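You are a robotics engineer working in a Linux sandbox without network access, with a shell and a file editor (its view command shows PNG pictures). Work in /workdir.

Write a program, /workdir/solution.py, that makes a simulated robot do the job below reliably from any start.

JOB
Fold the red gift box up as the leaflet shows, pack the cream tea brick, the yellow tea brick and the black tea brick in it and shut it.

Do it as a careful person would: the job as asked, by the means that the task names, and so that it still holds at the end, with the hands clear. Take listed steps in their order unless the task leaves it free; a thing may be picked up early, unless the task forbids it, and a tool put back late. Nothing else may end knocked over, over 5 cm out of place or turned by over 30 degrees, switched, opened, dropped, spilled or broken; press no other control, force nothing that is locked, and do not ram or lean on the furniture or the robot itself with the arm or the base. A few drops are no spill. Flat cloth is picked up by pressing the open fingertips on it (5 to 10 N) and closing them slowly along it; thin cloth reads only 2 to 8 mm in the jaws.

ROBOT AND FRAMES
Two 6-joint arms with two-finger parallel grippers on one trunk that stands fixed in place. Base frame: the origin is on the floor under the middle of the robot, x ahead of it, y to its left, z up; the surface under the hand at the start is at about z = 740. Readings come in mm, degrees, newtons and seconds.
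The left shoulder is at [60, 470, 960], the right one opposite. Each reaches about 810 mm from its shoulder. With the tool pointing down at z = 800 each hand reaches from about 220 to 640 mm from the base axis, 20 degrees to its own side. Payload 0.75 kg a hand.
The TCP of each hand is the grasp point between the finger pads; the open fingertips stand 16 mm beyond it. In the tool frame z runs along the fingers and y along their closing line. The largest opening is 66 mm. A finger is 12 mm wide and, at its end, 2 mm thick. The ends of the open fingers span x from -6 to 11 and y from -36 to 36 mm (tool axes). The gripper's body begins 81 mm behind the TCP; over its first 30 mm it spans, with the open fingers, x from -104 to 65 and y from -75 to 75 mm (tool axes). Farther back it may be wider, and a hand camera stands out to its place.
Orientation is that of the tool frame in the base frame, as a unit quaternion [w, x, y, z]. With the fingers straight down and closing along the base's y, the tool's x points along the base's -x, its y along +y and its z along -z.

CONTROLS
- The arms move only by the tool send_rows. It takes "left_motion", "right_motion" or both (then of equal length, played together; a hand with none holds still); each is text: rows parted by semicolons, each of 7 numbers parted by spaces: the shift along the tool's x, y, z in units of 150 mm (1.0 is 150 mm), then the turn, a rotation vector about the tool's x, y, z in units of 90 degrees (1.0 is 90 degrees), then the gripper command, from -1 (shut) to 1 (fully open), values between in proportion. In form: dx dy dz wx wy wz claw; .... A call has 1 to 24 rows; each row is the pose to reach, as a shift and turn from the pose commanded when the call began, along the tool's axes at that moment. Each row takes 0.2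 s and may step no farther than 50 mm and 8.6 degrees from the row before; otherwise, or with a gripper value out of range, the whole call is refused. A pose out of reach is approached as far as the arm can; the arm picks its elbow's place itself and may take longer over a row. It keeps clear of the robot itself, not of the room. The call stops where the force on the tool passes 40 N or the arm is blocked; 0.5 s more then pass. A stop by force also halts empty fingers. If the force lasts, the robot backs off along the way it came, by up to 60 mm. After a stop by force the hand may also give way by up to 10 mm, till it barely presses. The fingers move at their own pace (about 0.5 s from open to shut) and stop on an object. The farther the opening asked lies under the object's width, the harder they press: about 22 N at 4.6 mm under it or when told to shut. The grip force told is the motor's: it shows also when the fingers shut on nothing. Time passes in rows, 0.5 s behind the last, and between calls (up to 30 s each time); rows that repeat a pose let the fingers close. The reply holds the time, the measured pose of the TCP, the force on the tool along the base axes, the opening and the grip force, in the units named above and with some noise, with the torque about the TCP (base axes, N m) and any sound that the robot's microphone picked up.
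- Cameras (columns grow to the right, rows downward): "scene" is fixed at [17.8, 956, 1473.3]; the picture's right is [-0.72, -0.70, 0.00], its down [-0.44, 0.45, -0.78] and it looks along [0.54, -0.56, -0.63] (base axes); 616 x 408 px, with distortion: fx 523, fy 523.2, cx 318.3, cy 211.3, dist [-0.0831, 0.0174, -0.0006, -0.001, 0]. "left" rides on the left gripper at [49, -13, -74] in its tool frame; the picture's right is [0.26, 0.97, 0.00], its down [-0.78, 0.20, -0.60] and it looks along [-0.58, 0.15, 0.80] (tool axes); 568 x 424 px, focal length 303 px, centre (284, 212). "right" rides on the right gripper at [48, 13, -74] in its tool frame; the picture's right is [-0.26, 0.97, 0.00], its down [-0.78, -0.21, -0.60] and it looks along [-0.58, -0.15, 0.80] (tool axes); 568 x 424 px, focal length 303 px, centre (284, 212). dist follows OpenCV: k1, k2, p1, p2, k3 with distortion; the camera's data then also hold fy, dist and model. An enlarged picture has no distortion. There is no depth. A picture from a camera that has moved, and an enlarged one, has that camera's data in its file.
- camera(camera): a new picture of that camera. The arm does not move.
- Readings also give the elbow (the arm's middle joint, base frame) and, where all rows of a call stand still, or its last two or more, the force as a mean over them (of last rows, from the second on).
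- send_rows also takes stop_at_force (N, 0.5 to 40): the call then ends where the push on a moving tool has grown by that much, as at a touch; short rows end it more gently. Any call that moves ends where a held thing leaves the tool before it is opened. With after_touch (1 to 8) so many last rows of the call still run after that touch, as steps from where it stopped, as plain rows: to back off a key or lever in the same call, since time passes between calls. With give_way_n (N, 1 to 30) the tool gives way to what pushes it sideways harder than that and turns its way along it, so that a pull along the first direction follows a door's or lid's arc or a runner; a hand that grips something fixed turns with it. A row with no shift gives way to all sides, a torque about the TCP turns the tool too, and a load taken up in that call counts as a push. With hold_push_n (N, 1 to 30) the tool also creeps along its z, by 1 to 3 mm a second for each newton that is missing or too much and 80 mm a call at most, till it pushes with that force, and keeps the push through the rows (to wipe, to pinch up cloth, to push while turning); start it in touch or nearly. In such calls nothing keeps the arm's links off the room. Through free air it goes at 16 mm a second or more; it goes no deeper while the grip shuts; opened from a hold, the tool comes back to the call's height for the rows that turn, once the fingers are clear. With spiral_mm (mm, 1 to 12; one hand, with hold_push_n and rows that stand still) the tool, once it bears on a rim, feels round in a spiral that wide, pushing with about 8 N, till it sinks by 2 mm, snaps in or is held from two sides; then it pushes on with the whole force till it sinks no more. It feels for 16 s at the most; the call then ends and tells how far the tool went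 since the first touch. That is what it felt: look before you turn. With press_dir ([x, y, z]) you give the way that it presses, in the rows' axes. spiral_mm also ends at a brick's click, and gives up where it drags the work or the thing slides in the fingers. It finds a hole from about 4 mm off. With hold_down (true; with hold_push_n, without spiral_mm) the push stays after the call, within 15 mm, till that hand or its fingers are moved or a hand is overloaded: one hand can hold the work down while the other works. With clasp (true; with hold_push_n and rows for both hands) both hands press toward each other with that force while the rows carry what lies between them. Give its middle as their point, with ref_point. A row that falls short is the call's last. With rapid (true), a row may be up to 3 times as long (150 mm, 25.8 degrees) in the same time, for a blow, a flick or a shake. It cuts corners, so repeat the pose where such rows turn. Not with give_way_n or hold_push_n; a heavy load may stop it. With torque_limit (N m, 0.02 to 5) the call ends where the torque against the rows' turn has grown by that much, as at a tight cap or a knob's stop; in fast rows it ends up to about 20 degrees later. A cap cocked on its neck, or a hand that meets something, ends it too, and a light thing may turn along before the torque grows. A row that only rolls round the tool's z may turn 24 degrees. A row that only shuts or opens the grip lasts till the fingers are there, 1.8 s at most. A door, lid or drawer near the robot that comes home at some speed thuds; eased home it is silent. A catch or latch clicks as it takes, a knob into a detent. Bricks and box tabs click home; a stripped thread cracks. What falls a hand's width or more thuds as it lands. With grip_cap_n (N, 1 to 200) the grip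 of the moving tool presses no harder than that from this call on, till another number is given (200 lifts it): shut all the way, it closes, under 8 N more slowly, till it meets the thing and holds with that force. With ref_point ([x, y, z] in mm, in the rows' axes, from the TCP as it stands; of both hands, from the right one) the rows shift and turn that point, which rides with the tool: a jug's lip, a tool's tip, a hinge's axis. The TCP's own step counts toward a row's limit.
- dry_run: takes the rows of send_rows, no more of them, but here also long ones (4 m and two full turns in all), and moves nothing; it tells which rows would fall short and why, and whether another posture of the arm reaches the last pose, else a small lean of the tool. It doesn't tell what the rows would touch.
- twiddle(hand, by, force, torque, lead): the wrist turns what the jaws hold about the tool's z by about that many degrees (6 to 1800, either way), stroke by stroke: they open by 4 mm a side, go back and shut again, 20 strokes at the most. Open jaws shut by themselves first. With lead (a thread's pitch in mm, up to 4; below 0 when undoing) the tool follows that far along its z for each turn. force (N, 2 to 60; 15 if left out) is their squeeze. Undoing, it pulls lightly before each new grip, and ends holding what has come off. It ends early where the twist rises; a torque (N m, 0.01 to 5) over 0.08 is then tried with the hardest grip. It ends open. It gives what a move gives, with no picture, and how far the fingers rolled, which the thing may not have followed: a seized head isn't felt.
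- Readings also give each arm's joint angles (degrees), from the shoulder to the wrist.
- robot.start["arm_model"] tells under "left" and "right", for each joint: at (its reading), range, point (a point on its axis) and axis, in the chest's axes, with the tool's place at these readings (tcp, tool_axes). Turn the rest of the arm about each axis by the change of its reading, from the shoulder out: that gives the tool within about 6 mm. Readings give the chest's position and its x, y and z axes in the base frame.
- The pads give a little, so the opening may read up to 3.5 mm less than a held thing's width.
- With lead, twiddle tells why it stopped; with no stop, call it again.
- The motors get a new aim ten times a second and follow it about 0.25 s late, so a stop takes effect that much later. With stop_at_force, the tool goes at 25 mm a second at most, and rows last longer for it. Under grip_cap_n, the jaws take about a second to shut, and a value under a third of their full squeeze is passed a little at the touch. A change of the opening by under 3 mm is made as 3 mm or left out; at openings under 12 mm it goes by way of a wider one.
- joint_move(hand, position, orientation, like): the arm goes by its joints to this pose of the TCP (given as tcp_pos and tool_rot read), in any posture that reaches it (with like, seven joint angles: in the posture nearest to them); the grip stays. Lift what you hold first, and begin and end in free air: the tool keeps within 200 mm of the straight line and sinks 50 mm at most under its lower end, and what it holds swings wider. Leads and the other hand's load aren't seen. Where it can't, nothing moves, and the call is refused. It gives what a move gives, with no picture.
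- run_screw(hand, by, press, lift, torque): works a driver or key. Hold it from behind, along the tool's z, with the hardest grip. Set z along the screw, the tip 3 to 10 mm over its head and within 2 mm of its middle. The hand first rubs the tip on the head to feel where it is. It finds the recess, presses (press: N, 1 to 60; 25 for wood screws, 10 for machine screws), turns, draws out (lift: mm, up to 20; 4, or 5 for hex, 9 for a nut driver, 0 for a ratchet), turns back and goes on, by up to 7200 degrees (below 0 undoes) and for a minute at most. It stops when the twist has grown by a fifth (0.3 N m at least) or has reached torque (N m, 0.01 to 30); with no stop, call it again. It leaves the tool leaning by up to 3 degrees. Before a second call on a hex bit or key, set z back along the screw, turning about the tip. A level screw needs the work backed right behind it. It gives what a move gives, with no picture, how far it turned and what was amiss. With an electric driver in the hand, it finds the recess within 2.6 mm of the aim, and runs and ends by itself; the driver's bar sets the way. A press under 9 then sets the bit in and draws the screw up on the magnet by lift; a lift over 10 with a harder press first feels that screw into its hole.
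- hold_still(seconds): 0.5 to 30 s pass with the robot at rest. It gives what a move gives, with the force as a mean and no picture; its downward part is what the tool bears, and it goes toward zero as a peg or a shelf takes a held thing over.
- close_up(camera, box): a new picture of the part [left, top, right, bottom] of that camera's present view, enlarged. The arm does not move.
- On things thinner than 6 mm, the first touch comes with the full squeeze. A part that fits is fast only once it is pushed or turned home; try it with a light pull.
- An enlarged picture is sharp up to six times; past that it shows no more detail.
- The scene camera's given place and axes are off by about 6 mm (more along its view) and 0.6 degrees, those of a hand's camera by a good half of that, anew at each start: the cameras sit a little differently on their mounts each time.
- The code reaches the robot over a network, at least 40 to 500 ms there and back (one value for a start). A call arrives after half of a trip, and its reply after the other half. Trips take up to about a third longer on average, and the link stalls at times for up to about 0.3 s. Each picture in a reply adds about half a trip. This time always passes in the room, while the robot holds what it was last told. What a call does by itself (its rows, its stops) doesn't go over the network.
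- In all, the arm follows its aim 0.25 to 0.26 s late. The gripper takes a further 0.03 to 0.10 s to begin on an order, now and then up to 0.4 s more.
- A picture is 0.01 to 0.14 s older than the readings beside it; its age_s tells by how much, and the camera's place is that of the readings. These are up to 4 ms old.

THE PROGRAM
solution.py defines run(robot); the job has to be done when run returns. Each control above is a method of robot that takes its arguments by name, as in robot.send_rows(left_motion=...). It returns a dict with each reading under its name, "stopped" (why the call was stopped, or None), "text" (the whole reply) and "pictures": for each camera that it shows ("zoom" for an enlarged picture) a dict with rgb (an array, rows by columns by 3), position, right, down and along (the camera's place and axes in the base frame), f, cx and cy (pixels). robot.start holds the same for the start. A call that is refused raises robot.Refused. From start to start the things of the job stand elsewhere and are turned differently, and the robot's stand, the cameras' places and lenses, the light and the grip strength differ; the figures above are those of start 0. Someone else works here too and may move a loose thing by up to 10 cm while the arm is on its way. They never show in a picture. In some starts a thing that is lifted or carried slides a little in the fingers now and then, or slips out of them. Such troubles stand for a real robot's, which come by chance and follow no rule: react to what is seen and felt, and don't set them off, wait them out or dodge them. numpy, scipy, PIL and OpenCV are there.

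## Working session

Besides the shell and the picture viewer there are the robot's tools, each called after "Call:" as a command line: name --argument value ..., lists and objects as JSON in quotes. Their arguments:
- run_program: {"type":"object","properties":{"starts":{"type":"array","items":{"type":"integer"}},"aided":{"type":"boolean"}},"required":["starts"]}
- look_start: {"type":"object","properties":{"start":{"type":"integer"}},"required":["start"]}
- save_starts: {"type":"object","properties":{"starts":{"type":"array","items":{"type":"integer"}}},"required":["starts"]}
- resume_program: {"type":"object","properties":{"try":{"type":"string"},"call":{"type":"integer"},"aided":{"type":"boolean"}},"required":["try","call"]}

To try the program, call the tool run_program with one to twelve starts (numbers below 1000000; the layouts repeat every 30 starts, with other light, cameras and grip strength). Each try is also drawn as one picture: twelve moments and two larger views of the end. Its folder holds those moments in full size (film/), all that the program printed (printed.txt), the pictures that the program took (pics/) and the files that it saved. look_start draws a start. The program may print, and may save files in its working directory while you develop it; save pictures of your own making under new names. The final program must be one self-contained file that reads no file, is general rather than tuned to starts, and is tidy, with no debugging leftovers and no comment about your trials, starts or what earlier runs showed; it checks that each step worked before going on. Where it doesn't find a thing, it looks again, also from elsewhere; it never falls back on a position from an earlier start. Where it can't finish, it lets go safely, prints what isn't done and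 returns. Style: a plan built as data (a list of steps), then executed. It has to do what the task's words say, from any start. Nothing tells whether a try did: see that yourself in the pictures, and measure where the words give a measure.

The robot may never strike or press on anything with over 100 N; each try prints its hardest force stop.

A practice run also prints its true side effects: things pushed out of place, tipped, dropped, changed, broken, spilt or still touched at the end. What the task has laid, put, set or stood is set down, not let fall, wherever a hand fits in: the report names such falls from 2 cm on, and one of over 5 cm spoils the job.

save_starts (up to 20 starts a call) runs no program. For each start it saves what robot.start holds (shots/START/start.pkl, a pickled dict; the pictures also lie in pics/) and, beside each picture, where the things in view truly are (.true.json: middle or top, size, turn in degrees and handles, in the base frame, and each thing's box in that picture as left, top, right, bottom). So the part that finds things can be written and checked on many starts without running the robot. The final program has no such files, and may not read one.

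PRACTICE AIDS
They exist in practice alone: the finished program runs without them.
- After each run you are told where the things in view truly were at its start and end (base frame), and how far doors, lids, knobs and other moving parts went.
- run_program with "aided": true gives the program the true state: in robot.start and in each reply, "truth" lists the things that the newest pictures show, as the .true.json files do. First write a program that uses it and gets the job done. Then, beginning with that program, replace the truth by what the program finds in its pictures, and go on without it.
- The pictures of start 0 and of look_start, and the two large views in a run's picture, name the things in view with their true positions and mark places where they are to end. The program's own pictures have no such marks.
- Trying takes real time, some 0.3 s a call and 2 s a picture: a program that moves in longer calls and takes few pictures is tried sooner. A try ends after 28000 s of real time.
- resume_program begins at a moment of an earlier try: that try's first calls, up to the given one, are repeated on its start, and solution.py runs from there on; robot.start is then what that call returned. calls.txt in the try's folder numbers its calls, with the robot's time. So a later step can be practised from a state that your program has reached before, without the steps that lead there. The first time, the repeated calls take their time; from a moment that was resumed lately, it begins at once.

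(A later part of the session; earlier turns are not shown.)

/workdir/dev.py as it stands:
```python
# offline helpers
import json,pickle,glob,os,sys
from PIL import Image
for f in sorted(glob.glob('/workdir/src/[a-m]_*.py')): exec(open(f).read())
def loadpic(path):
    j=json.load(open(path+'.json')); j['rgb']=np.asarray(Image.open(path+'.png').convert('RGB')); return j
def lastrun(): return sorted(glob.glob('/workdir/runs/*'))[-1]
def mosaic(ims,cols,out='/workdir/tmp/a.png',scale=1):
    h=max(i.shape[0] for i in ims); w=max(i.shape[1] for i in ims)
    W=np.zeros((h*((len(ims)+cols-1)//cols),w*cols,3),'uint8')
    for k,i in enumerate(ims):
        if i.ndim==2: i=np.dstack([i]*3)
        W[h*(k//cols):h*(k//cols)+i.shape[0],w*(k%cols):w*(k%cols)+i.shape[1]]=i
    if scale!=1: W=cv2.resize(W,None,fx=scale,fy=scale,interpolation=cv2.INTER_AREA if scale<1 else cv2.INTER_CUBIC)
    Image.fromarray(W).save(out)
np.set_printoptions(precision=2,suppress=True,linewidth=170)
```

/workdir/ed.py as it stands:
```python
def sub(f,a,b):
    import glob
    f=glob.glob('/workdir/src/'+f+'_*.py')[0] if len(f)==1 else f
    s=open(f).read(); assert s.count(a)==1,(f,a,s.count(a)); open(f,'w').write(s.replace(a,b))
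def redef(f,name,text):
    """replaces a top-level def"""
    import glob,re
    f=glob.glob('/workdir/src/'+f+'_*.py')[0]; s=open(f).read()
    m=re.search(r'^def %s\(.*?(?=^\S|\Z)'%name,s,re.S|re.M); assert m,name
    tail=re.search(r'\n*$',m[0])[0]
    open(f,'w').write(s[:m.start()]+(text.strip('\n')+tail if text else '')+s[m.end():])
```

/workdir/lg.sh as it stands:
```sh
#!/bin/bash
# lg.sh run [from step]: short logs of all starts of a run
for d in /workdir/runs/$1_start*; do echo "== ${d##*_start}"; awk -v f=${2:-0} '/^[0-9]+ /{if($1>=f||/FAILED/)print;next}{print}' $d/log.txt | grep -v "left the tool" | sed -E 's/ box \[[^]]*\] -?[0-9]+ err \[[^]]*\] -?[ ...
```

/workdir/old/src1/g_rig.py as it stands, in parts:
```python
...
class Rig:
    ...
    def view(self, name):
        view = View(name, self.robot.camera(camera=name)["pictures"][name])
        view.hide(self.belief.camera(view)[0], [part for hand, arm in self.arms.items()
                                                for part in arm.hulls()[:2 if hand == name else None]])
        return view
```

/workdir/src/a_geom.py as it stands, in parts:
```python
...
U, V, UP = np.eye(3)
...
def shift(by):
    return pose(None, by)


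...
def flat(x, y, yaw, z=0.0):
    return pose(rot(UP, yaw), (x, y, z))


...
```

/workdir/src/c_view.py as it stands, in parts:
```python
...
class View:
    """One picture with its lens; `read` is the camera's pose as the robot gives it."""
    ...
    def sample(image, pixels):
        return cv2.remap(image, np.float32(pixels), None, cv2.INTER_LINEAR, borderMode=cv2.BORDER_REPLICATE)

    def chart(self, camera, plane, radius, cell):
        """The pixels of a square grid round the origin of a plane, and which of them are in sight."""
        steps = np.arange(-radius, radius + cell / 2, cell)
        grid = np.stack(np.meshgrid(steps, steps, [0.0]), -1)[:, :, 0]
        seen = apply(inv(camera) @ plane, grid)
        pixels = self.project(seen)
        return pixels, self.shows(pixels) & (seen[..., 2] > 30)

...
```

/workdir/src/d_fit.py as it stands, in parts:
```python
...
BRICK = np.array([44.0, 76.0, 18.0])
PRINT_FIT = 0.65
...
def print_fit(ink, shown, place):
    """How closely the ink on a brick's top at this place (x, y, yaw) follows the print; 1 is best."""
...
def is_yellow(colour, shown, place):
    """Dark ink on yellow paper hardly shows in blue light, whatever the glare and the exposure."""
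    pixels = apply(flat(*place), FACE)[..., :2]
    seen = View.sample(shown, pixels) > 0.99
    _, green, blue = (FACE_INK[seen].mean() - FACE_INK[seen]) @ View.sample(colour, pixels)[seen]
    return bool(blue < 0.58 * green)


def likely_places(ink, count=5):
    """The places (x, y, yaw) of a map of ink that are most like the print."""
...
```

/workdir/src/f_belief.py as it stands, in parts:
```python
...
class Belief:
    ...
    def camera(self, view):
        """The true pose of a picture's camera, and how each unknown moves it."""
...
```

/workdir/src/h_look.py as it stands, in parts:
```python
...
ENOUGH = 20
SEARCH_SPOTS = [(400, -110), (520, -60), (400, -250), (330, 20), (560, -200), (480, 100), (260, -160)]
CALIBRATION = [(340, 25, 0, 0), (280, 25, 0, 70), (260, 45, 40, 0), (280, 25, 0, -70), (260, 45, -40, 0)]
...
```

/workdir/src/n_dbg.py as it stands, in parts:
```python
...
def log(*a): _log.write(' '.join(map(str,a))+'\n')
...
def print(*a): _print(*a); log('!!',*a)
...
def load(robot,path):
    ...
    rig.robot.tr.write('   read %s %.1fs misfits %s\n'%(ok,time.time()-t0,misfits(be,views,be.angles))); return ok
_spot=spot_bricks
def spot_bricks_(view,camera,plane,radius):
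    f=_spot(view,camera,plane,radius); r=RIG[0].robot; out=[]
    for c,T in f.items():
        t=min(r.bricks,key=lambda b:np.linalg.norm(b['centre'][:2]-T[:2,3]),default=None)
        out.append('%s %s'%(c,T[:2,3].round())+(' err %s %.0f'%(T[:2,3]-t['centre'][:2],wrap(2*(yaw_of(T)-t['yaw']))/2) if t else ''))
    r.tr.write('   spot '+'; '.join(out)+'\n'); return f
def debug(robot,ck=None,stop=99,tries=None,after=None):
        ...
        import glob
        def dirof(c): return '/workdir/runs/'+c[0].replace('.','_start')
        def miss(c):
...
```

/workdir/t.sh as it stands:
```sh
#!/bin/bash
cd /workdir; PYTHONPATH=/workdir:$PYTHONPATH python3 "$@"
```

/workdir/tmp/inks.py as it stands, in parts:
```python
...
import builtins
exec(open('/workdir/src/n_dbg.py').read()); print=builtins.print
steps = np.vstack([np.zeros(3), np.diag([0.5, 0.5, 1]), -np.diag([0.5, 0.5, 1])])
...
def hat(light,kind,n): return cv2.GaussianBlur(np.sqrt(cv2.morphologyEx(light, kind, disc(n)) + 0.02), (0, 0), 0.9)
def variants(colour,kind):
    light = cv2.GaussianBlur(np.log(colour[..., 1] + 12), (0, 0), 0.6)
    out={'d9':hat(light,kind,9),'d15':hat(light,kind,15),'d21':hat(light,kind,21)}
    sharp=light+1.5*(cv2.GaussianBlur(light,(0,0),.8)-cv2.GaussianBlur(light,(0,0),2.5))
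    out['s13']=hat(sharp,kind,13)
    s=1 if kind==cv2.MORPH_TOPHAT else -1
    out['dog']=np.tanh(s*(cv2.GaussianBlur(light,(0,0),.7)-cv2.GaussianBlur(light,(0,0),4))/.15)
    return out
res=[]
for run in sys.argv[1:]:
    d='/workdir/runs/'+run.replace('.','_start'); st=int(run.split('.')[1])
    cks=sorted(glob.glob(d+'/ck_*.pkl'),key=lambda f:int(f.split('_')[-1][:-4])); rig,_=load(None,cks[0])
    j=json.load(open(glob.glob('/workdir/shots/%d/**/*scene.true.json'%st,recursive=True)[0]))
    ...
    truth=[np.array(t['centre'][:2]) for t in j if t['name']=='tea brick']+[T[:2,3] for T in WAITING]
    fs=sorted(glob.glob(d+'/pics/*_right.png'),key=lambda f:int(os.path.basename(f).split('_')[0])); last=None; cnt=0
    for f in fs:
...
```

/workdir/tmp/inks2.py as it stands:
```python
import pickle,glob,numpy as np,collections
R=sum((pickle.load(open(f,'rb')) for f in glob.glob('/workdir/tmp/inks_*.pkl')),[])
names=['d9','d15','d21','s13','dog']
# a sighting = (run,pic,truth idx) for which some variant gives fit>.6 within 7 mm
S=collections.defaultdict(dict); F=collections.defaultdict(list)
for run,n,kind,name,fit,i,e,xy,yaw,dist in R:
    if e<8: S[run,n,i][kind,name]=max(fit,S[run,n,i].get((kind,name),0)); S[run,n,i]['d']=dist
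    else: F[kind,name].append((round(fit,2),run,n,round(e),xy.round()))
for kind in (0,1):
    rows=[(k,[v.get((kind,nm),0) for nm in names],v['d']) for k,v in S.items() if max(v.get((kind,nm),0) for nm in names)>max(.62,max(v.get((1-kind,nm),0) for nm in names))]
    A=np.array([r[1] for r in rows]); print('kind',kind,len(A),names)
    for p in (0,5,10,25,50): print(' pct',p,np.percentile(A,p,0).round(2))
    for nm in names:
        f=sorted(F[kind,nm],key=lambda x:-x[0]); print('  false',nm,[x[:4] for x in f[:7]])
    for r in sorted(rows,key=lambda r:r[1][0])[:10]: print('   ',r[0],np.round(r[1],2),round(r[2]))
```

```bash
cd /workdir && python3 - <<'E'
s=open('tmp/inks.py').read()
a=s.index("    out={'d9'"); b=s.index("    return out")
s=s[:a]+'''    s=1 if kind==cv2.MORPH_TOPHAT else -1
    dog=lambda w,k: np.tanh(s*(cv2.GaussianBlur(light,(0,0),.7)-cv2.GaussianBlur(light,(0,0),w))/k)
    h=hat(light,kind,21)
    out={'d29':hat(light,kind,29),'m1':h+.1*dog(4,.15),'m2':h+.25*dog(4,.15),'m3':h+.15*dog(3,.1),'m4':hat(light,kind,29)+.15*dog(5,.2)}
'''+s[b:]
s=s.replace("inks_%s","inksb_%s")
open('tmp/inksb.py','w').write(s)
s=open('tmp/inks2.py').read().replace("inks_*","inks*_*").replace("names=['d9','d15','d21','s13','dog']","names=['d9','d21','dog','d29','m1','m2','m3','m4']").replace("if e<8","if e<12").replace("[x[:4] for x in f[:7]]","[x[:4] for x in f[:3]],'far',[x[:4] for x in f if x[3]>45][:3]").replace("r[1][0])[:10]","r[1][5])[:6]")
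open('tmp/inks2.py','w').write(s)
E
(timeout 570 ./t.sh tmp/inksb.py 083.10 083.12 083.16 083.17 083.8 083.9 081.19 & timeout 570 ./t.sh tmp/inksb.py 079.0 079.1 079.2 079.3 080.4 080.5 081.6 081.7; wait); python3 tmp/inks2.py
```

```text
kind 0 65 ['d9', 'd21', 'dog', 'd29', 'm1', 'm2', 'm3', 'm4']
 pct 0 [0.64 0.65 0.   0.   0.65 0.54 0.61 0.  ]
 pct 5 [0.7  0.71 0.49 0.71 0.71 0.68 0.7  0.7 ]
 pct 10 [0.71 0.72 0.57 0.72 0.72 0.71 0.71 0.72]
 pct 25 [0.74 0.76 0.61 0.76 0.76 0.74 0.76 0.76]
 pct 50 [0.79 0.8  0.65 0.79 0.78 0.77 0.78 0.78]
  false d9 [(0.63, '079.1', 49, 29), (0.62, '079.1', 78, 30), (0.62, '079.2', 47, 26)] far [(0.58, '083.10', 46, 252), (0.58, '083.17', 46, 274), (0.56, '083.8', 69, 272)]
  false d21 [(0.66, '079.1', 49, 29), (0.66, '083.10', 38, 21), (0.65, '079.1', 45, 21)] far [(0.63, '083.17', 46, 273), (0.61, '083.10', 46, 252), (0.6, '083.8', 69, 272)]
  false dog [(0.51, '079.3', 48, 24), (0.5, '083.10', 73, 30), (0.5, '083.17', 145, 359)] far [(0.5, '083.17', 145, 359), (0.5, '083.8', 69, 251), (0.5, '081.19', 134, 277)]
  false d29 [(0.66, '079.1', 49, 29), (0.65, '079.1', 45, 21), (0.65, '083.10', 38, 21)] far [(0.63, '083.17', 46, 273), (0.61, '080.5', 147, 83), (0.61, '081.7', 164, 146)]
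  false m1 [(0.64, '079.1', 49, 29), (0.64, '079.3', 48, 26), (0.64, '083.10', 38, 21)] far [(0.62, '083.8', 69, 271), (0.6, '083.10', 46, 251), (0.58, '081.7', 44, 294)]
  false m2 [(0.63, '079.3', 48, 25), (0.62, '079.3', 37, 25), (0.61, '079.1', 49, 29)] far [(0.61, '083.8', 69, 271), (0.57, '081.7', 44, 294), (0.57, '081.7', 162, 293)]
  false m3 [(0.63, '079.3', 48, 25), (0.62, '079.1', 49, 29), (0.62, '083.10', 38, 21)] far [(0.61, '083.8', 69, 271), (0.57, '081.7', 44, 294), (0.57, '081.7', 162, 293)]
  false m4 [(0.64, '079.1', 49, 29), (0.64, '079.3', 48, 25), (0.63, '079.3', 37, 25)] far [(0.62, '083.8', 69, 271), (0.59, '080.5', 147, 83), (0.59, '081.7', 44, 294)]
    ('081.7', 40, 0) [0.71 0.71 0.   0.   0.65 0.54 0.61 0.  ] 331
    ('083.17', 54, 1) [0.76 0.66 0.48 0.58 0.66 0.63 0.66 0.59] 342
    ('083.10', 69, 1) [0.66 0.65 0.62 0.65 0.66 0.66 0.66 0.66] 300
    ('081.19', 51, 1) [0.72 0.73 0.41 0.73 0.73 0.68 0.72 0.7 ] 425
    ('080.5', 46, 0) [0.74 0.74 0.55 0.74 0.71 0.69 0.7  0.71] 297
    ('083.8', 50, 1) [0.71 0.71 0.61 0.71 0.7  0.69 0.7  0.7 ] 316
kind 1 46 ['d9', 'd21', 'dog', 'd29', 'm1', 'm2', 'm3', 'm4']
 pct 0 [0.   0.61 0.5  0.58 0.63 0.63 0.63 0.61]
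 pct 5 [0.45 0.63 0.61 0.62 0.67 0.68 0.69 0.66]
 pct 10 [0.47 0.63 0.66 0.65 0.69 0.72 0.71 0.7 ]
 pct 25 [0.52 0.7  0.71 0.71 0.74 0.75 0.75 0.75]
 pct 50 [0.63 0.77 0.73 0.77 0.79 0.78 0.79 0.78]
  false d9 [(0.57, '079.2', 43, 26), (0.55, '080.5', 145, 272), (0.55, '083.8', 38, 186)] far [(0.55, '080.5', 145, 272), (0.55, '083.8', 38, 186), (0.55, '083.8', 46, 186)]
  false d21 [(0.66, '081.6', 73, 26), (0.63, '079.0', 38, 28), (0.63, '079.0', 42, 27)] far [(0.59, '079.1', 169, 174), (0.59, '083.10', 58, 104), (0.58, '079.0', 139, 99)]
  false dog [(0.59, '081.6', 50, 26), (0.57, '079.0', 38, 27), (0.57, '079.1', 37, 28)] far [(0.48, '081.6', 54, 334), (0.47, '083.10', 81, 292), (0.45, '083.10', 81, 295)]
  false d29 [(0.65, '079.0', 42, 27), (0.64, '079.0', 38, 28), (0.64, '079.1', 41, 29)] far [(0.6, '079.0', 139, 148), (0.6, '083.10', 46, 159), (0.6, '083.8', 30, 330)]
  false m1 [(0.66, '081.6', 73, 26), (0.65, '079.0', 38, 27), (0.65, '079.0', 42, 26)] far [(0.58, '079.1', 169, 174), (0.56, '080.4', 164, 53), (0.56, '081.7', 164, 128)]
  false m2 [(0.66, '079.0', 38, 27), (0.66, '079.0', 42, 26), (0.65, '081.6', 73, 26)] far [(0.55, '081.6', 54, 334), (0.54, '083.16', 47, 229), (0.53, '079.2', 43, 310)]
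  false m3 [(0.65, '079.0', 38, 27), (0.65, '079.0', 42, 26), (0.65, '081.6', 73, 26)] far [(0.56, '079.1', 169, 174), (0.56, '081.7', 164, 129), (0.55, '080.4', 164, 53)]
  false m4 [(0.67, '079.0', 38, 27), (0.67, '079.0', 42, 27), (0.66, '079.1', 41, 29)] far [(0.6, '081.19', 47, 126), (0.59, '081.7', 162, 151), (0.58, '083.16', 30, 555)]
    ('081.6', 69, 2) [0.5  0.63 0.53 0.61 0.63 0.63 0.63 0.62] 342
    ('083.10', 62, 2) [0.   0.62 0.6  0.62 0.65 0.66 0.66 0.65] 415
    ('081.7', 48, 2) [0.53 0.65 0.5  0.58 0.68 0.67 0.69 0.61] 392
    ('083.10', 38, 2) [0.48 0.61 0.72 0.62 0.67 0.71 0.69 0.69] 431
    ('083.16', 51, 2) [0.51 0.68 0.66 0.67 0.7  0.72 0.72 0.7 ] 355
    ('083.10', 77, 2) [0.45 0.63 0.72 0.64 0.69 0.72 0.71 0.71] 363
```

```bash
cd /workdir && cp src/d_fit.py tmp/d_fit_old.py && python3 - <<'E'
from ed import *
redef('d','spot_bricks','''def ink_map(light, sign):
    """Strokes that are lighter (sign 1) or darker (-1) than what lies round them, be they sharp or blurred."""
    broad = cv2.morphologyEx(sign * light, cv2.MORPH_TOPHAT, cv2.getStructuringElement(cv2.MORPH_ELLIPSE, (21, 21)))
    fine = sign * (cv2.GaussianBlur(light, (0, 0), 0.7) - cv2.GaussianBlur(light, (0, 0), 3))
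    return cv2.GaussianBlur(np.sqrt(broad + 0.02), (0, 0), 0.9) + 0.15 * np.tanh(10 * fine)


def spot_bricks(view, camera, plane, radius):
    """The pose of each colour's brick, for those that lie on a plane within a radius of its origin."""
    pixels, shown = view.chart(camera, plane @ shift(BRICK[2] * UP), radius + 44, 1.0)
    colour, shown = view.sample(view.smooth, pixels), np.float32(shown)
    light, hits, found = cv2.GaussianBlur(np.log(colour[..., 1] + 12), (0, 0), 0.6), [], {}
    steps = np.vstack([np.zeros(3), np.diag([0.5, 0.5, 1]), -np.diag([0.5, 0.5, 1])])
    for sign, names in ((-1, ("cream", "yellow")), (1, ("black", "black"))):
        ink = ink_map(light, sign)
        for place in likely_places((ink - cv2.blur(ink, (41, 41))) * shown):
            for _ in range(8):
                place = max(place + steps, key=partial(print_fit, ink, shown))
            fit = print_fit(ink, shown, place)
            if fit > PRINT_FIT:
                hits.append((fit, names[is_yellow(colour, shown, place)], *(place - [radius + 44, radius + 44, 0])))
    for _, name, *place in sorted(hits, reverse=True):
        T = plane @ flat(*place)
        if all(np.linalg.norm((T - better)[:2, 3]) > 40 for better in found.values()):
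            found.setdefault(name, T)
    return found
''')
sub('h',"(480, 100), (260, -160)]","(480, 100), (260, -160), (580, 30)]")
E
cat > tmp/cmp.py <<'E'
from dev import *
import builtins
exec(open('/workdir/src/n_dbg.py').read()); print=builtins.print
src=open('/workdir/tmp/d_fit_old.py').read()
exec(src[src.index('def spot_bricks'):].replace('def spot_bricks','def spot_old'))
for run in sys.argv[1:]:
    d='/workdir/runs/'+run.replace('.','_start')
    cks=sorted(glob.glob(d+'/ck_*.pkl'),key=lambda f:int(f.split('_')[-1][:-4])); rig,_=load(None,cks[min(4,len(cks)-1)])
    fs=sorted(glob.glob(d+'/pics/*_right.png'),key=lambda f:int(os.path.basename(f).split('_')[0])); same=0; N=int(os.path.basename(fs[-1]).split('_')[0]); dd=[]
    for f in fs:
        n=int(os.path.basename(f).split('_')[0])
        if 140<n<N-170 or n<28: continue
        v=View('right',loadpic(f[:-4])); C=rig.belief.camera(v)[0]
        if C[2,2]>-.5: continue
        mid=C[:3,3]+C[:3,2]*(rig.belief.table-C[2,3])/C[2,2]; h=C[2,3]-rig.belief.table
        r=130 if h<200 else 200
        a,b=spot_old(v,C,shift(mid),r),spot_bricks(v,C,shift(mid),r)
        for c in set(a)|set(b):
            if c in a and c in b and np.linalg.norm((a[c]-b[c])[:3,3])<3: same+=1; dd.append(np.linalg.norm((a[c]-b[c])[:3,3]))
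            else: print(run,n,round(h),c,'old',a[c][:2,3].round() if c in a else None,'new',b[c][:2,3].round() if c in b else None)
    print(run,'same',same,np.mean(dd).round(2))
E
(timeout 570 ./t.sh tmp/cmp.py 083.10 083.12 083.16 081.19 > tmp/c1.txt & timeout 570 ./t.sh tmp/cmp.py 083.17 083.8 080.4 081.6 >tmp/c2.txt; wait); cat tmp/c1.txt tmp/c2.txt | cut -c1-90 | head -120
```

```text
083.10 38 309 black old None new [563.  37.]
083.10 42 309 black old None new [563.  36.]
083.10 46 311 black old None new [563.  36.]
083.10 50 307 black old None new [563.  36.]
083.10 54 311 black old None new [563.  36.]
083.10 62 307 black old None new [562.  36.]
083.10 69 310 black old None new [563.  37.]
083.10 73 307 yellow old None new [396.  -5.]
083.10 77 232 black old None new [563.  36.]
083.10 81 237 black old None new [562.  36.]
083.10 95 243 black old None new [562.  36.]
083.10 106 307 black old None new [563.  37.]
083.10 110 312 black old None new [563.  36.]
083.10 117 308 black old None new [562.  36.]
083.10 124 311 black old None new [562.  37.]
083.10 131 231 black old None new [563.  36.]
083.10 135 237 black old None new [562.  36.]
083.10 148 243 black old None new [562.  36.]
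083.10 158 308 black old None new [563.  36.]
083.10 162 312 black old None new [563.  36.]
083.10 175 306 black old None new [562.  37.]
083.10 179 307 yellow old None new [396.  -4.]
083.10 182 231 black old None new [563.  36.]
083.10 185 237 black old None new [562.  36.]
083.10 198 241 black old None new [562.  37.]
083.10 same 27 0.32
083.12 888 158 yellow old [348. -71.] new None
083.12 889 158 yellow old [348. -71.] new None
083.12 894 158 cream old [347. -72.] new None
083.12 911 158 yellow old [398. -74.] new None
083.12 920 140 cream old [350. -68.] new None
083.12 same 40 0.11
083.16 51 303 black old None new [ 445. -140.]
083.16 66 302 black old None new [ 445. -139.]
083.16 101 302 black old None new [ 445. -140.]
083.16 891 142 yellow old [ 416. -275.] new None
083.16 918 153 cream old [346. -77.] new None
083.16 934 154 yellow old [396. -76.] new None
083.16 same 39 0.08
081.19 874 155 cream old [337. -70.] new None
081.19 890 154 yellow old [391. -72.] new None
081.19 same 27 0.06
083.17 54 308 black old None new [316.  73.]
083.17 895 159 cream old [348. -77.] new None
083.17 911 159 yellow old [395. -75.] new None
083.17 same 30 0.08
083.8 38 305 black old None new [473.   5.]
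083.8 54 304 black old None new [473.   5.]
083.8 78 144 black old None new [473.   5.]
083.8 93 146 black old None new [474.   6.]
083.8 139 152 yellow old [ 334. -276.] new None
083.8 820 156 black old None new [ 416. -277.]
083.8 same 37 0.16
080.4 38 303 black old None new [547. -66.]
080.4 46 304 black old None new [545. -67.]
080.4 824 155 yellow old None new [ 338. -278.]
080.4 same 37 0.13
081.6 46 309 black old None new [ 616. -205.]
081.6 50 305 black old None new [ 616. -206.]
081.6 99 304 black old None new [ 498. -175.]
081.6 103 305 black old None new [ 498. -175.]
081.6 110 305 black old None new [ 498. -175.]
081.6 908 306 cream old [353. -75.] new None
081.6 911 307 cream old [352. -75.] new None
081.6 917 306 black old None new [ 493. -279.]
081.6 933 157 cream old [345. -77.] new None
081.6 950 157 yellow old [397. -74.] new None
081.6 959 142 cream old [347. -73.] new None
081.6 same 48 0.12
```

```bash
cd /workdir && python3 - <<'E'
from ed import *
redef('d','ink_map','''def ink_maps(light):
    """Maps of dark strokes and of light ones, each with the bricks that are printed so; light strokes blur into broad patches."""
    def strokes(image, width):
        disc = cv2.getStructuringElement(cv2.MORPH_ELLIPSE, (width, width))
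        return cv2.GaussianBlur(np.sqrt(cv2.morphologyEx(image, cv2.MORPH_TOPHAT, disc) + 0.02), (0, 0), 0.9)

    fine = cv2.GaussianBlur(light, (0, 0), 0.7) - cv2.GaussianBlur(light, (0, 0), 3)
    return (strokes(-light, 9), ("cream", "yellow")), (strokes(light, 21) + 0.15 * np.tanh(10 * fine), ("black", "black"))
''')
sub('d','''    for sign, names in ((-1, ("cream", "yellow")), (1, ("black", "black"))):
        ink = ink_map(light, sign)
''','''    for ink, names in ink_maps(light):
''')
E
(timeout 570 ./t.sh tmp/cmp.py 083.12 083.16 > tmp/c1.txt & timeout 570 ./t.sh tmp/cmp.py 083.9 081.6 >tmp/c2.txt; wait); cat tmp/c1.txt tmp/c2.txt | cut -c1-90 | head -120; ./lg.sh 083 | grep -v "^[0-9]* [a-z]" | head -40
```

```text
083.12 same 45 0.01
083.16 51 303 black old None new [ 445. -140.]
083.16 66 302 black old None new [ 445. -139.]
083.16 101 302 black old None new [ 445. -140.]
083.16 same 42 0.02
083.9 39 301 black old None new [ 479. -111.]
083.9 43 300 black old None new [ 479. -111.]
083.9 51 300 black old None new [ 480. -111.]
083.9 793 154 black old None new [ 333. -275.]
083.9 794 154 black old None new [ 333. -275.]
083.9 799 154 black old None new [ 333. -274.]
083.9 809 154 black old None new [ 333. -274.]
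083.9 810 154 black old None new [ 333. -275.]
083.9 815 154 black old None new [ 333. -275.]
083.9 same 31 0.02
081.6 46 309 black old None new [ 616. -205.]
081.6 50 305 black old None new [ 616. -206.]
081.6 99 304 black old None new [ 498. -175.]
081.6 103 305 black old None new [ 498. -175.]
081.6 110 305 black old None new [ 498. -175.]
081.6 917 306 black old None new [ 493. -279.]
081.6 same 53 0.04
== 10
!! lay first brick aside: black brick is nowhere in sight
!! lay first brick aside: black brick is nowhere in sight
!! lay first brick aside: black brick is nowhere in sight
== 12
!! lock front wall: inner wall jams on ears
   [601] seat_tabs<lock_front ['heard: click, click']
== 16
   [580] seat_tabs<lock_front ['heard: click, click']
!! fold right wing up: check shows it not done
== 17
!! calibrate arms at work place: left hand does not hold what it should (opening 4 mm)
!! calibrate arms at work place: left hand does not hold what it should (opening 13 mm)
   [599] seat_tabs<lock_front ['heard: click, click']
== 8
   [545] seat_tabs<lock_front ['heard: click, click']
== 9
   [518] seat_tabs<lock_front ['heard: click, click']
```

```bash
cd /workdir && cat src/i_moves.py
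```

```text
# ---------------------------------------------------------------- handling the box

HALF_TURN = about(TIP, UP, 180)
HAND_CORNERS = np.vstack(HAND_BLOCKS)
KEEP_OUT = np.array([[(-900, -900, 0), (900, 900, TABLE)], [(-900, -900, 0), (180, 900, TABLE + 95)],
                     [(600, -900, 0), (900, -175, TABLE + 150)], [(600, 240, 0), (900, 900, TABLE + 265)]])
TRUNK = np.array([[(-900, -900, 0), (175, 900, TABLE + 195)]])      # the robot keeps the hand's rail and camera out of it
HUB = np.array([423.0, 30.0, 0.0])              # the blank's middle goes here to be turned

# Where closed fingertips press the box down; the hand leans toward a heading and is rolled about its axis.
Hold = namedtuple("Hold", "spot toward lean roll force")


def leaning(toward, lean, roll=0.0):
    """Axes of a hand that leans toward a heading; with no roll its fingers close along that heading."""
    return rot(heading(toward + 90), lean) @ axes(-UP, heading(toward + roll))


def tip_at(R, point, opening=0.0):
    """The pose with the fingertip on the tool's +y side at a point."""
    return pose(R, point - R @ (TIP + opening / 2 * V))


def straddle(toward, lean, point, opening, push=NO_PUSH):
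    """A leaning hand with its lower fingertip at a point."""
    return Way(tip_at(leaning(toward, lean), point, opening), opening, np.array(push, float))


def on_panel(name, angles, point):
    """Where a point of the flat blank comes to lie, kept off the table, and the way that its panel folds there."""
    T = panel_poses(angles)[name]
    return np.maximum(apply(T, point), [-np.inf, -np.inf, 1.5]), T[:3, 2]


def moved(way, by):
    return way._replace(pose=shift(by) @ way.pose)


def backed(way, by):
    return Way(way.pose @ shift(-by * UP), way.opening)


def space(T):
    """How far the hand's body keeps from the table, the robot itself and the table's far corners."""
    corners = apply(T, HAND_CORNERS)[:, None]
    return min(np.maximum(boxes[:, 0] - points, points - boxes[:, 1]).max(2).min()
               for points, boxes in ((corners, KEEP_OUT), (corners[:16], TRUNK)))


def handy(rig, hand, ways):
    """These ways of the box frame or the same with the tool half turned, whichever suits the joints and the room."""
    arm = rig.arms[hand]

    def ease(option):
        poses = [rig.belief.box @ way.pose for way in option]
        rolls = [arm.chain.inverse(T)[0][5] for T in poses]
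        return min(20, *map(arm.room, poses), *map(space, poses)) - np.abs(rolls).max() / 20 - 50 * (np.ptp(rolls) > 270)

    return max((ways, [way._replace(pose=way.pose @ HALF_TURN) for way in ways]), key=ease)


def raised(rig, hand, T, least=100):
    """A pose lifted clear of the box, leaning toward the shoulder where the arm needs that."""
    arm = rig.arms[hand]
    level = rig.belief.table + max(np.vstack(outlines(rig.belief.angles))[:, 2].max() + 55, least)
    T = shift(max(level - apply(T, TIP)[2], 0) * UP) @ T
    for _ in range(10):
        if arm.room(T) > 3:
            break
        T = about(apply(T, TIP), np.cross(UP, arm.chain.shoulder - T[:3, 3]), 2) @ T
    return T


def rise(rig, hand, least=100):
    arm = rig.arms[hand]
    T = raised(rig, hand, arm.goal, least)
    if T[2, 3] > arm.goal[2, 3] + 2:
        rig.go(hand, [Way(T)], speed=25)


def travel(rig, hand, way):
    """Up, over the box and down to a way of the base frame."""
    rise(rig, hand)
    rig.swing(hand, raised(rig, hand, way.pose), way.opening)
    rig.go(hand, [Way(way.pose)], speed=18)


def approach(rig, hand, way):
    """Goes to a way of the box frame that is just short of the work, and looks."""
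    travel(rig, hand, placed(rig.belief.box, [way])[0])
    look(rig, hand)


def withdraw(rig, hand, by=40):
    """Backs off along the fingers."""
    rig.arms[hand].pressing = 0.0
    rig.go(hand, [backed(Way(rig.arms[hand].goal), by)], speed=16)


def hold(rig, hand, how):
    """Presses the box to the table; the force reading, friction and all, is kept well under the robot's limit."""
    arm, way = rig.arms[hand], Way(tip_at(leaning(how.toward, how.lean, how.roll), how.spot), 0)
    approach(rig, hand, moved(way, 14 * UP))
    rig.work(hand, [way._replace(push=-share * how.force * UP) for share in (0.35, 0.7)])
    arm.pressing = float(np.clip(0.7 * how.force + 0.8 * (30 - arm.force), 10, how.force))


def short_of(rig, hand, way):
    """From where the fingertips are to where a way of the box frame wants them."""
    return apply(way.pose, TIP) - apply(inv(rig.belief.box), rig.arms[hand].tip)


def slide_in(rig, hand, start, end, above=1.6):
    """Feels for the table with a fingertip, then slides that just above it, where it cannot dig in; returns its level."""
    rig.work(hand, [start._replace(push=-3 * UP)])
    level = np.clip(-short_of(rig, hand, start)[2], -2.5, 2.5)
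    rig.work(hand, [moved(Way(way.pose), (level + above) * UP) for way in (start, end)], speed=6)
    return level


def pinch(rig, hand, way, widths, cap=NO_CAP):
    """Shuts the fingers at a way of the box frame and checks what they hold."""
    rig.work(hand, [way._replace(opening=0)] * 2, cap=cap)
    check_grip(rig, hand, widths)


def check_grip(rig, hand, widths):
    if not widths[0] < rig.arms[hand].width < widths[1]:
        raise Trouble(f"the {hand} hand does not hold what it should (opening {rig.arms[hand].width:.0f} mm)")


def release(rig, hand, opening):
    rig.go(hand, [Way(rig.arms[hand].goal, opening)] * 2, cap=NO_CAP)
    withdraw(rig, hand)


def follow(rig, hand, ways, chunk=3, within=3.0, tries=2, extra=NO_PUSH):
    """Follows ways of the box frame against a load: what the fingertips lag behind is added to the push."""
    arm, ways = rig.arms[hand], placed(rig.belief.box, ways)
    for first in range(0, len(ways), chunk):
        part = ways[first:first + chunk]
        for _ in range(tries):
            pushed = [way._replace(push=limited(way.push + extra, 22)) for way in part]
            rig.go(hand, pushed)
            lag = apply(part[-1].pose, TIP) - arm.tip
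            extra = pushed[-1].push - part[-1].push + 0.7 * arm.stiffness() @ lag
            if np.linalg.norm(lag) < within:
                break
            part = part[-1:]
    return extra


WALL_WIDTHS, EAR_WIDTHS, EAR_OPENING = (0.6, 9), (36, 40), 40.4


def edge_grip(angles, name, v):
    """Fingers over the top edge of a raised side or ear."""
    s = np.sign(PANELS[name].pivot[0])
    return panel_poses(angles)[name] @ tip_at(axes(-s * U, UP), np.array([s * 127.2, v, MID]))


def pinch_edge(rig, hand, grip):
    approach(rig, hand, Way(shift(34 * UP) @ grip, 26))
    rig.work(hand, [Way(grip)])
    pinch(rig, hand, Way(grip), WALL_WIDTHS)


def ear_grip(side, lean):
    """Fingertips on the table at both edges of a flat back ear."""
    return tip_at(leaning(90, lean, 90), np.array([SIGN[side] * 124.2, 78, 5 * abs(np.sin(np.radians(lean)))]))


def tipped(grip, tilt):
    """A grip on an ear, with the hand leaning outward about its outer fingertip."""
    tip = apply(grip, TIP)
    return about(tip + np.sign(tip[0]) * EAR_OPENING / 2 * U, np.sign(tip[0]) * V, tilt) @ grip


def pinch_ear(rig, hand, grip):
    """The outer fingertip nudges the ear's edge, which puts the inner one over the slit beside the ear; that is then tipped in.

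    Returns the height at which the table was felt.
    """
    def way(tilt, out, up=0.0, push=0.0):
        return Way(shift(np.sign(apply(grip, TIP)[0]) * out * U + up * UP) @ tipped(grip, tilt), None, -push * UP)

    asked = EAR_OPENING
    approach(rig, hand, way(7, 4, 20)._replace(opening=asked + 8))
    for _ in range(4):
        rig.work(hand, [way(7, 4, 8)._replace(opening=asked + more) for more in (8, 8, 0, 0)], cap=NO_CAP)
        miss = EAR_OPENING - rig.arms[hand].width
        if abs(miss) < 0.45:
            break
        asked += 0.6 * miss
    level = slide_in(rig, hand, way(7, 4), way(7, -2), 0.8)
    rig.work(hand, [way(tilt, tilt / 3 - 4.5, level + tilt / 10, 4 * (tilt < 1)) for tilt in (5.5, 4, 3, 2, 1, 0, -0.5)])
    pinch(rig, hand, way(0, -4.5, level, 3), EAR_WIDTHS, cap=18)
    rig.belief.nudge_box(-short_of(rig, hand, Way(grip))[0] * U)
    return level


def box_path(start, goal):
    """Poses in small steps from start to goal; a large turn is made on the hub."""
    turn, ends = wrap(yaw_of(goal) - yaw_of(start)), [apply(T, MIDDLE) for T in (start, goal)]
    hub = HUB + ends[0][2] * UP
    stations = [(ends[0], 0)] + [(hub, 0), (hub, turn)] * (abs(turn) > 20) + [(ends[1], turn)]
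    path = [start]
    for (a, yaw_a), (b, yaw_b) in zip(stations, stations[1:]):
        count = int(max(np.linalg.norm(b - a) / 12, abs(yaw_b - yaw_a) / 4)) + 1
        path += [pose(spin(2, yaw_of(start) + yaw_a + s * (yaw_b - yaw_a)), a + s * (b - a)) @ shift(-MIDDLE)
                 for s in np.arange(1, count + 1) / count]
    return path


def handles(angles):
    """Grips to move the box by, the upright ones first: a side's wall once it stands, else its flat back ear."""
    for lean in (0, 12, -12, 22, -22) if angles["back"] < 15 else (0, -12, -22):
        for side in HANDS:
            stands = angles[side + " side"] > 60
            wall = edge_grip(angles, side + " side", 0)
            grip = about(apply(wall, TIP), -U, lean) @ wall if stands else ear_grip(side, lean)
            if stands or angles[side + " side"] < 20:
                yield from ((stands, T) for T in (grip, grip @ HALF_TURN))


def range_of(arm, path, grip, stands):
    """Through how many poses of the box's path an arm can keep this grip."""
    roll = None
    if not stands and arm.room(path[0] @ shift(20 * UP) @ tipped(grip, 7)) < 2:
        return 0
    for k, box in enumerate(path):
        T = box @ grip
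        was, roll = roll, arm.chain.inverse(T)[0][5]
        if arm.room(T) < 4 or T[0, 3] < 280 or space(T) < 15 or was is not None and abs(roll - was) > 90:
            return k
    return len(path)


def is_at(box, place, mm=15, degrees=5):
    return np.linalg.norm(apply(box, MIDDLE)[:2] - apply(place, MIDDLE)[:2]) < mm and abs(wrap(yaw_of(box) - yaw_of(place))) < degrees


def bring(rig, place):
    """Slides and turns the box to a place, in as many pulls as the arms' reach calls for."""
    belief = rig.belief
    for _ in range(8):
        if is_at(belief.box, place):
            return
        goal = shift(belief.table * UP) @ place
        path = box_path(belief.box, goal)
        count, hand, stands, grip = max(((range_of(arm, path, grip, stands), hand, stands, grip) for stands, grip in handles(belief.angles)
                                         for hand, arm in rig.arms.items()), key=lambda option: option[0])
        if count < min(4, len(path)):
            floor = apply(belief.box, MID * UP)
            draw_near(rig, floor, limited((HUB - floor) * [1, 1, 0], 130))
        else:
            stow(rig, OTHER[hand])
            (pinch_edge if stands else pinch_ear)(rig, hand, grip)
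            path, lift = [belief.box] + path[1:count], shift((3 if stands else 7) * UP)
            rig.go(hand, [Way(lift @ box @ grip) for box in path] + [Way(shift(UP) @ path[-1] @ grip)], speed=16)
            belief.set_box(path[-1], 3, 2)
            release(rig, hand, rig.arms[hand].width + (16 if stands else 4))
            rise(rig, hand)
        survey(rig)
    raise Trouble("the box does not come to its place")


def draw_near(rig, point, by):
    """Drags a thing that no grip reaches, with the closed fingertips pressed on a point of its top."""
    hand = min(HANDS, key=lambda name: np.linalg.norm(point - rig.arms[name].chain.shoulder))
    arm = rig.arms[hand]

    def ease(T):
        poses = [shift(step) @ T for step in (0 * UP, 20 * UP, by)]
        return min(6, *map(arm.room, poses)) + min(20, *map(space, poses)) / 8 - T[2, 2] - abs(arm.chain.inverse(T)[0][5]) / 180

    T = max((tip_at(leaning(bearing(arm.chain.shoulder - point), lean, roll), point)
             for lean in range(-28, 51, 6) for roll in range(0, 360, 30)), key=ease)
    stow(rig, OTHER[hand])
    travel(rig, hand, Way(shift(12 * UP) @ T, 0))
    rig.go(hand, [Way(T, 0, -8 * UP), Way(T, 0, -15 * UP), Way(shift(by) @ T, 0, -15 * UP + 6 * unit(by))])
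    withdraw(rig, hand)
    rise(rig, hand)
```

```bash
cd /workdir && grep -n "^==" runs/083_start16/trace.txt | sed -n '19,23p'; grep -n "wing" runs/083_start16/log.txt; awk '/== 20 /,/== 21 /' runs/083_start16/trace.txt | cut -c1-190 | head -70
```

```text
730:== 18 start the lid
788:== 19 fold the left wing up
825:== 20 fold the right wing up
910:== 21 fold the flap up
970:== 22 raise the back wall
22:19 fold the left wing up [674 1308s/989s] box [499.   3.] 89 err [-6.6 -0.2 -0.8] -0.4 lw=90(90)
23:!! fold the right wing up: the check shows it not done
24:20 fold the right wing up [745 1436s/1083s] box [500.   0.] 90 err [-5.7  0.3 -0.6] -0.1 rw=90(90)
== 20 fold the right wing up
675 1314s swing<travel<approach l[129 174 102] lag[-2 1 -1] w59.7 F[1 -2 5 0] | 
676 1315s travel<approach<sweep l[130 176 48] lag[-2 -1 -2] w59.7 F[4 6 6 0] | 
677 1315s take_of_box<look<approach | 
   look l 130/152 [ 0.1 -1.6  0.6] d0.027
678 1316s slide_in<sweep l[130 177 23] lag[-3 -2 1] w59.7 F[6 6 9 0] | 
679 1318s slide_in<sweep l[113 174 23] lag[-4 0 1] w59.7 F[7 5 6 0] | 
680 1321s swing<travel<approach r[-21 169 102] lag[1 -4 -1] w0.0 F[-9 7 2 21] | 
681 1322s travel<approach<hold r[-21 168 14] lag[1 -3 1] w0.0 F[-2 2 4 21] | 
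682 1322s take_of_box<look<approach | 
   look r 42/44 [ 0.4 -0.8  0.4] d0.005
683 1324s hold<sweep r[-23 169 1] lag[3 -4 -0] w0.0 F[-14 9 25 21] | x=505 z=750 tilt=4
684 1326s follow<sweep l[111 174 26] lag[-9 1 7] w55.4 F[15 2 -9 5] r[-23 169 1] lag[3 -4 -0] w0.0 F[-13 8 24 21] | rw=7
685 1327s follow<sweep l[111 174 27] lag[-8 1 7] w56.4 F[18 1 -8 6] r[-23 169 1] lag[3 -4 -0] w0.0 F[-17 11 23 21] | 
686 1328s follow<sweep l[83 177 48] lag[12 -2 -11] w34.6 F[0 1 -8 0] r[-23 168 1] lag[3 -3 -0] w0.0 F[-12 4 24 21] | rw=33 x=506 y=1
687 1329s follow<sweep l[86 174 47] lag[ 9 1 -10] w34.6 F[-2 1 -4 0] r[-22 168 1] lag[2 -3 -0] w0.0 F[-9 2 22 21] | x=507 y=2
688 1331s follow<sweep l[83 177 31] lag[-3 -2 3] w23.8 F[6 6 4 0] r[-22 168 1] lag[2 -3 -0] w0.0 F[-9 4 24 22] | 
689 1332s follow<sweep l[81 175 32] lag[-1 -1 3] w23.8 F[5 6 4 0] r[-22 168 1] lag[2 -3 -0] w0.0 F[-11 5 24 21] | 
690 1334s follow<sweep l[68 177 20] lag[-2 -2 5] w23.8 F[6 5 7 0] r[-22 168 1] lag[2 -3 -0] w0.0 F[-5 1 25 21] | 
691 1335s follow<sweep l[65 175 21] lag[0 0 3] w23.8 F[2 1 2 0] r[-22 168 1] lag[2 -3 -0] w0.0 F[-8 2 25 21] | 
692 1336s follow<sweep l[62 175 10] lag[-1 0 1] w23.8 F[8 6 8 0] r[-22 168 1] lag[2 -3 -0] w0.0 F[-5 1 27 21] | 
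693 1340s sweep l[111 176 81] lag[-1 -1 1] w23.8 F[-8 -7 -7 0] r[-22 168 1] lag[2 -3 -0] w0.0 F[-12 7 25 21] | 
694 1342s withdraw<part<sweep r[-46 166 55] lag[0 -1 1] w0.0 F[10 -7 -6 21] | x=506 y=0 z=742 tilt=0
695 1343s rise<part<sweep l[112 176 100] lag[-1 -1 1] w23.8 F[0 1 -8 0] | 
696 1344s rise<part<sweep r[-46 166 101] lag[1 -1 1] w0.0 F[0 0 -7 21] | 
697 1347s swing<stow<tour r[-425 151 251] lag[-1 1 3] w65.7 F[ 3 -10 1 0] | 
698 1351s swing<tour<survey l[170 194 243] lag[-2 -3 2] w65.7 F[-2 -2 -6 0] | 
699 1351s take_of_box<tour<survey | 
700 1352s swing<tour<survey l[175 185 285] lag[-1 -2 2] w65.7 F[-10 -8 3 0] | 
701 1352s take_of_box<tour<survey | 
702 1355s swing<stow<tour l[412 172 253] lag[1 0 1] w65.7 F[-1 -10 1 0] | 
703 1360s swing<tour<survey r[-3 180 247] lag[0 0 2] w65.7 F[-19 9 -8 0] | 
704 1360s take_of_box<tour<survey | 
705 1364s swing<tour<survey r[-179 174 283] lag[-1 -1 3] w65.7 F[10 -7 3 0] | 
706 1364s take_of_box<tour<survey | 
   refind llrr 747/867 
   read_box llrr 835/868 
   read True 1.5s misfits []
707 1368s swing<stow<tour r[-423 155 254] lag[0 1 0] w65.7 F[ 2 -10 2 0] | 
708 1371s swing<tour<survey l[185 191 238] lag[-1 1 -1] w65.7 F[8 7 -4 0] | 
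709 1371s take_of_box<tour<survey | 
710 1372s swing<tour<survey l[175 182 284] lag[0 -1 3] w65.7 F[-8 -7 3 0] | 
711 1372s take_of_box<tour<survey | 
712 1375s swing<stow<tour l[416 170 254] lag[1 -2 -1] w65.7 F[-3 -11 1 0] | 
713 1380s swing<tour<survey r[11 182 242] lag[1 0 -1] w65.7 F[-20 10 -7 0] | 
714 1380s take_of_box<tour<survey | 
715 1384s swing<tour<survey r[-178 175 284] lag[-1 0 2] w65.7 F[9 -7 3 0] | 
716 1384s take_of_box<tour<survey | 
   refind llrr 821/852 
   read_box llrr 822/852 
   read True 1.6s misfits []
717 1389s swing<travel<approach l[128 174 102] lag[-1 1 -0] w59.7 F[0 -2 5 0] | 
718 1391s travel<approach<sweep l[128 176 52] lag[-1 -2 -0] w59.7 F[4 7 5 0] | 
719 1391s take_of_box<look<approach | 
   look l 125/152 [ 0.8 -0.7  0.2] d0.026
720 1392s slide_in<sweep l[129 178 28] lag[-2 -3 3] w59.7 F[5 6 7 0] | 
721 1394s slide_in<sweep l[106 175 30] lag[-3 -1 -0] w59.7 F[5 6 6 0] | 
722 1396s swing<travel<approach r[-22 165 103] lag[2 0 -1] w0.0 F[-9 6 2 23] | 
723 1398s travel<approach<hold r[-20 168 14] lag[0 -3 1] w0.0 F[-1 0 5 22] | 
724 1398s take_of_box<look<approach | 
   look r 36/38 [ 0.8 -0.8  0.4] d0.004
725 1400s hold<sweep r[-22 169 1] lag[2 -4 -0] w0.0 F[-8 4 27 23] | x=505 y=1 z=750 yaw=90 tilt=4
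726 1401s follow<sweep l[101 176 34] lag[-1 -1 2] w45.9 F[ 1 -1 -10 1] r[-22 169 1] lag[2 -4 -0] w0.0 F[-11 5 27 23] | rw=44
727 1402s follow<sweep l[100 175 35] lag[0 -1 1] w45.9 F[0 -2 -10 1] r[-22 169 1] lag[2 -4 -0] w0.0 F[-11 5 26 23] | rw=47
728 1404s follow<sweep l[90 175 36] lag[0 0 0] w26.1 F[9 4 2 1] r[-22 169 1] lag[2 -4 -0] w0.0 F[-14 9 25 23] | rw=84
729 1406s follow<sweep l[75 174 32] lag[-1 1 -0] w23.1 F[10 5 7 1] r[-22 169 1] lag[2 -4 -0] w0.0 F[-9 5 24 23] | rw=118
730 1407s follow<sweep l[62 174 19] lag[0 1 -1] w22.4 F[7 4 9 0] r[-22 169 1] lag[2 -4 -0] w0.0 F[-6 4 23 23] | rw=157
731 1408s follow<sweep l[60 174 12] lag[1 1 -2] w22.8 F[11 8 15 0] r[-22 169 1] lag[2 -4 -0] w0.0 F[-11 7 23 23] | rw=172
732 1413s sweep l[111 175 78] lag[0 0 4] w23.1 F[-7 -7 -8 0] r[-22 169 1] lag[2 -4 -0] w0.0 F[-6 3 25 23] | rw=90
733 1414s withdraw<part<sweep r[-46 165 53] lag[0 0 3] w0.0 F[10 -7 -7 23] | x=506 y=0 z=742 tilt=0
```

```bash
cd /workdir && awk '/== 4 /,/== 5 /' runs/083_start17/trace.txt | grep -v "tour\|swing\|stow\|read_box\|refind" | cut -c1-170 | head -70; head -8 runs/083_start17/log.txt | cut -c1-200
```

```text
== 4 calibrate the arms at the work place
96 171s travel<approach<pinch_ear l[128 79 25] lag[0 -1 -1] w48.1 F[0 3 4 0] | 
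97 171s take_of_box<look<approach | 
   look l 75/84 [-0.2  0.3  0.5] d0.004
98 173s pinch_ear<bring l[128 79 12] lag[0 -1 1] w40.1 F[0 0 5 0] | 
99 174s slide_in<pinch_ear<bring l[128 78 4] lag[0 0 0] w39.5 F[-3 -7 10 0] | 
100 175s slide_in<pinch_ear<bring l[124 79 5] lag[-1 -1 0] w40.1 F[4 10 -8 0] | y=302 z=742
101 177s pinch_ear<bring l[121 78 2] lag[-1 0 -1] w39.9 F[3 10 -5 0] | x=407 y=305
102 178s pinch<pinch_ear<bring l[119 78 2] lag[1 0 -1] w38.6 F[0 6 0 14] | y=306
103 183s bring l[316 170 8] lag[30 25 -5] w38.6 F[-9 -14 4 14] | rs=-2 x=386 y=95 z=746 yaw=-120 tilt=2
104 184s bring l[347 197 5] lag[-1 -2 -2] w38.6 F[0 -1 3 16] | x=383 y=53 z=744 yaw=-117 tilt=1
105 186s release<bring l[125 81 5] lag[-1 -3 -2] w42.6 F[-3 -3 3 0] | rs=0 x=384 y=54 z=742 tilt=0
106 187s withdraw<release<bring l[124 63 37] lag[0 0 3] w42.6 F[13 19 -6 0] | y=56
107 188s rise<bring l[124 61 99] lag[0 2 1] w42.6 F[1 3 -7 0] | 
   read True 0.6s misfits []
121 220s travel<approach<pinch_ear l[-127 78 23] lag[-1 0 -1] w48.1 F[1 2 4 0] | 
122 220s take_of_box<look<approach | 
   look l 93/104 [ 0.2 -0.2 -0.4] d0.002
123 222s pinch_ear<bring l[-127 78 8] lag[-1 0 2] w40.1 F[0 4 2 0] | 
124 222s slide_in<pinch_ear<bring l[-128 77 3] lag[-1 1 -0] w40.1 F[-1 1 10 0] | 
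125 223s slide_in<pinch_ear<bring l[-121 79 6] lag[-1 -1 -2] w40.1 F[-4 -19 4 1] | y=55
126 225s pinch_ear<bring l[-121 80 3] lag[1 -2 -3] w40.1 F[-4 -17 8 0] | 
127 227s pinch<pinch_ear<bring l[-122 78 3] lag[3 0 -3] w3.6 F[0 -2 -3 0] | x=382 y=53
128 228s let_go r[446 175 253] lag[-3 1 1] w65.9 F[-4 6 0 0] | 
129 229s withdraw<let_go l[-121 77 69] lag[1 1 2] w0.0 F[0 2 -7 18] | 
130 231s rise<let_go l[-121 78 190] lag[1 0 0] w0.0 F[-5 -23 -5 18] | 
   read True 0.6s misfits []
143 257s travel<approach<pinch_ear l[-126 77 23] lag[-2 1 -0] w48.1 F[0 2 5 0] | 
144 257s take_of_box<look<approach | 
   look l 94/105 [ 0.   0.4 -0. ] d0.001
145 259s pinch_ear<bring l[-126 76 9] lag[-2 2 1] w40.1 F[-2 -10 2 0] | 
146 260s slide_in<pinch_ear<bring l[-126 76 3] lag[-2 2 -0] w40.1 F[-1 -7 12 0] | 
147 261s slide_in<pinch_ear<bring l[-122 80 6] lag[0 -2 -2] w40.1 F[-3 -19 5 0] | x=383
148 263s pinch_ear<bring l[-122 81 3] lag[2 -3 -3] w40.3 F[-2 -5 9 1] | 
149 264s pinch<pinch_ear<bring l[-121 79 3] lag[1 -1 -3] w13.1 F[4 21 -2 0] | 
150 265s let_go r[441 178 252] lag[-2 0 2] w65.9 F[-5 5 0 0] | x=382 y=51
151 267s withdraw<let_go l[-121 78 68] lag[2 0 2] w0.0 F[1 1 -6 4] | 
152 269s rise<let_go l[-122 77 190] lag[2 1 -0] w0.0 F[-4 -23 -5 4] | 
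   read True 0.5s misfits []
165 295s travel<approach<pinch_ear l[-129 79 23] lag[0 -1 -1] w48.5 F[0 2 4 0] | 
166 295s take_of_box<look<approach | 
   look l 89/102 [ 0.2  0.  -0.6] d0.004
167 297s pinch_ear<bring l[-129 77 8] lag[0 1 2] w40.5 F[-1 -16 3 0] | 
168 298s slide_in<pinch_ear<bring l[-129 77 2] lag[0 1 0] w40.5 F[-2 -11 11 0] | 
169 299s slide_in<pinch_ear<bring l[-123 79 4] lag[0 -1 -0] w40.5 F[-3 -18 3 0] | x=381
170 301s pinch_ear<bring l[-121 79 -0] lag[2 -1 -0] w40.5 F[-4 -18 6 0] | y=50
171 302s pinch<pinch_ear<bring l[-121 78 0] lag[1 0 -0] w38.6 F[4 21 -4 16] | x=380 y=49
172 305s bring l[-104 30 2] lag[0 0 -1] w38.6 F[-3 -7 4 16] | x=377 y=2 z=743 yaw=-90
173 306s release<bring l[-122 80 1] lag[-2 -2 -0] w42.6 F[1 2 3 0] | x=378 y=0 z=742
174 308s withdraw<release<bring l[-122 78 40] lag[-2 0 1] w42.6 F[0 1 -7 0] | yaw=-89
175 309s rise<bring l[-123 77 97] lag[-1 1 3] w42.6 F[1 1 -6 0] | 
   read True 0.6s misfits []
189 332s take_of_box<calibrate | 
   calibrate l 200/205 
191 336s take_of_box<calibrate | 
   calibrate l 153/161 
193 341s take_of_box<calibrate | 
   calibrate l 147/166 
195 343s take_of_box<calibrate | 
   calibrate l 196/208 
197 348s take_of_box<calibrate | 
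   calibrate l 137/148 
200 356s take_of_box<calibrate | 
   calibrate r 202/205 
202 359s take_of_box<calibrate | 
   calibrate r 203/210 
204 364s take_of_box<calibrate | 
   calibrate r 152/171 
206 367s take_of_box<calibrate | 
   calibrate r 155/163 
0 find the blank [28 54s/30s] box [406. 299.] -122 err [-0.1 -2.3  0.3] -0.8 
1 lay the first brick aside [57 100s/75s] box [406. 299.] -122 err [-0.1 -2.3  0.3] -0.8 
2 lay the second brick aside [78 132s/106s] box [406. 299.] -122 err [-0.1 -2.3  0.3] -0.8 
3 lay the third brick aside [92 155s/131s] box [406. 299.] -122 err [-0.1 -2.3  0.3] -0.8 
!! calibrate the arms at the work place: the left hand does not hold what it should (opening 4 mm)
!! calibrate the arms at the work place: the left hand does not hold what it should (opening 13 mm)
4 calibrate the arms at the work place [209 375s/286s] box [377.  -1.] -90 err [-0.9 -0.6 -0.9] -0.9 
5 start the left side [231 409s/311s] box [377.  -6.] -90 err [-1.8 -1.2 -0.9] -0.1 ls=10(11)
```

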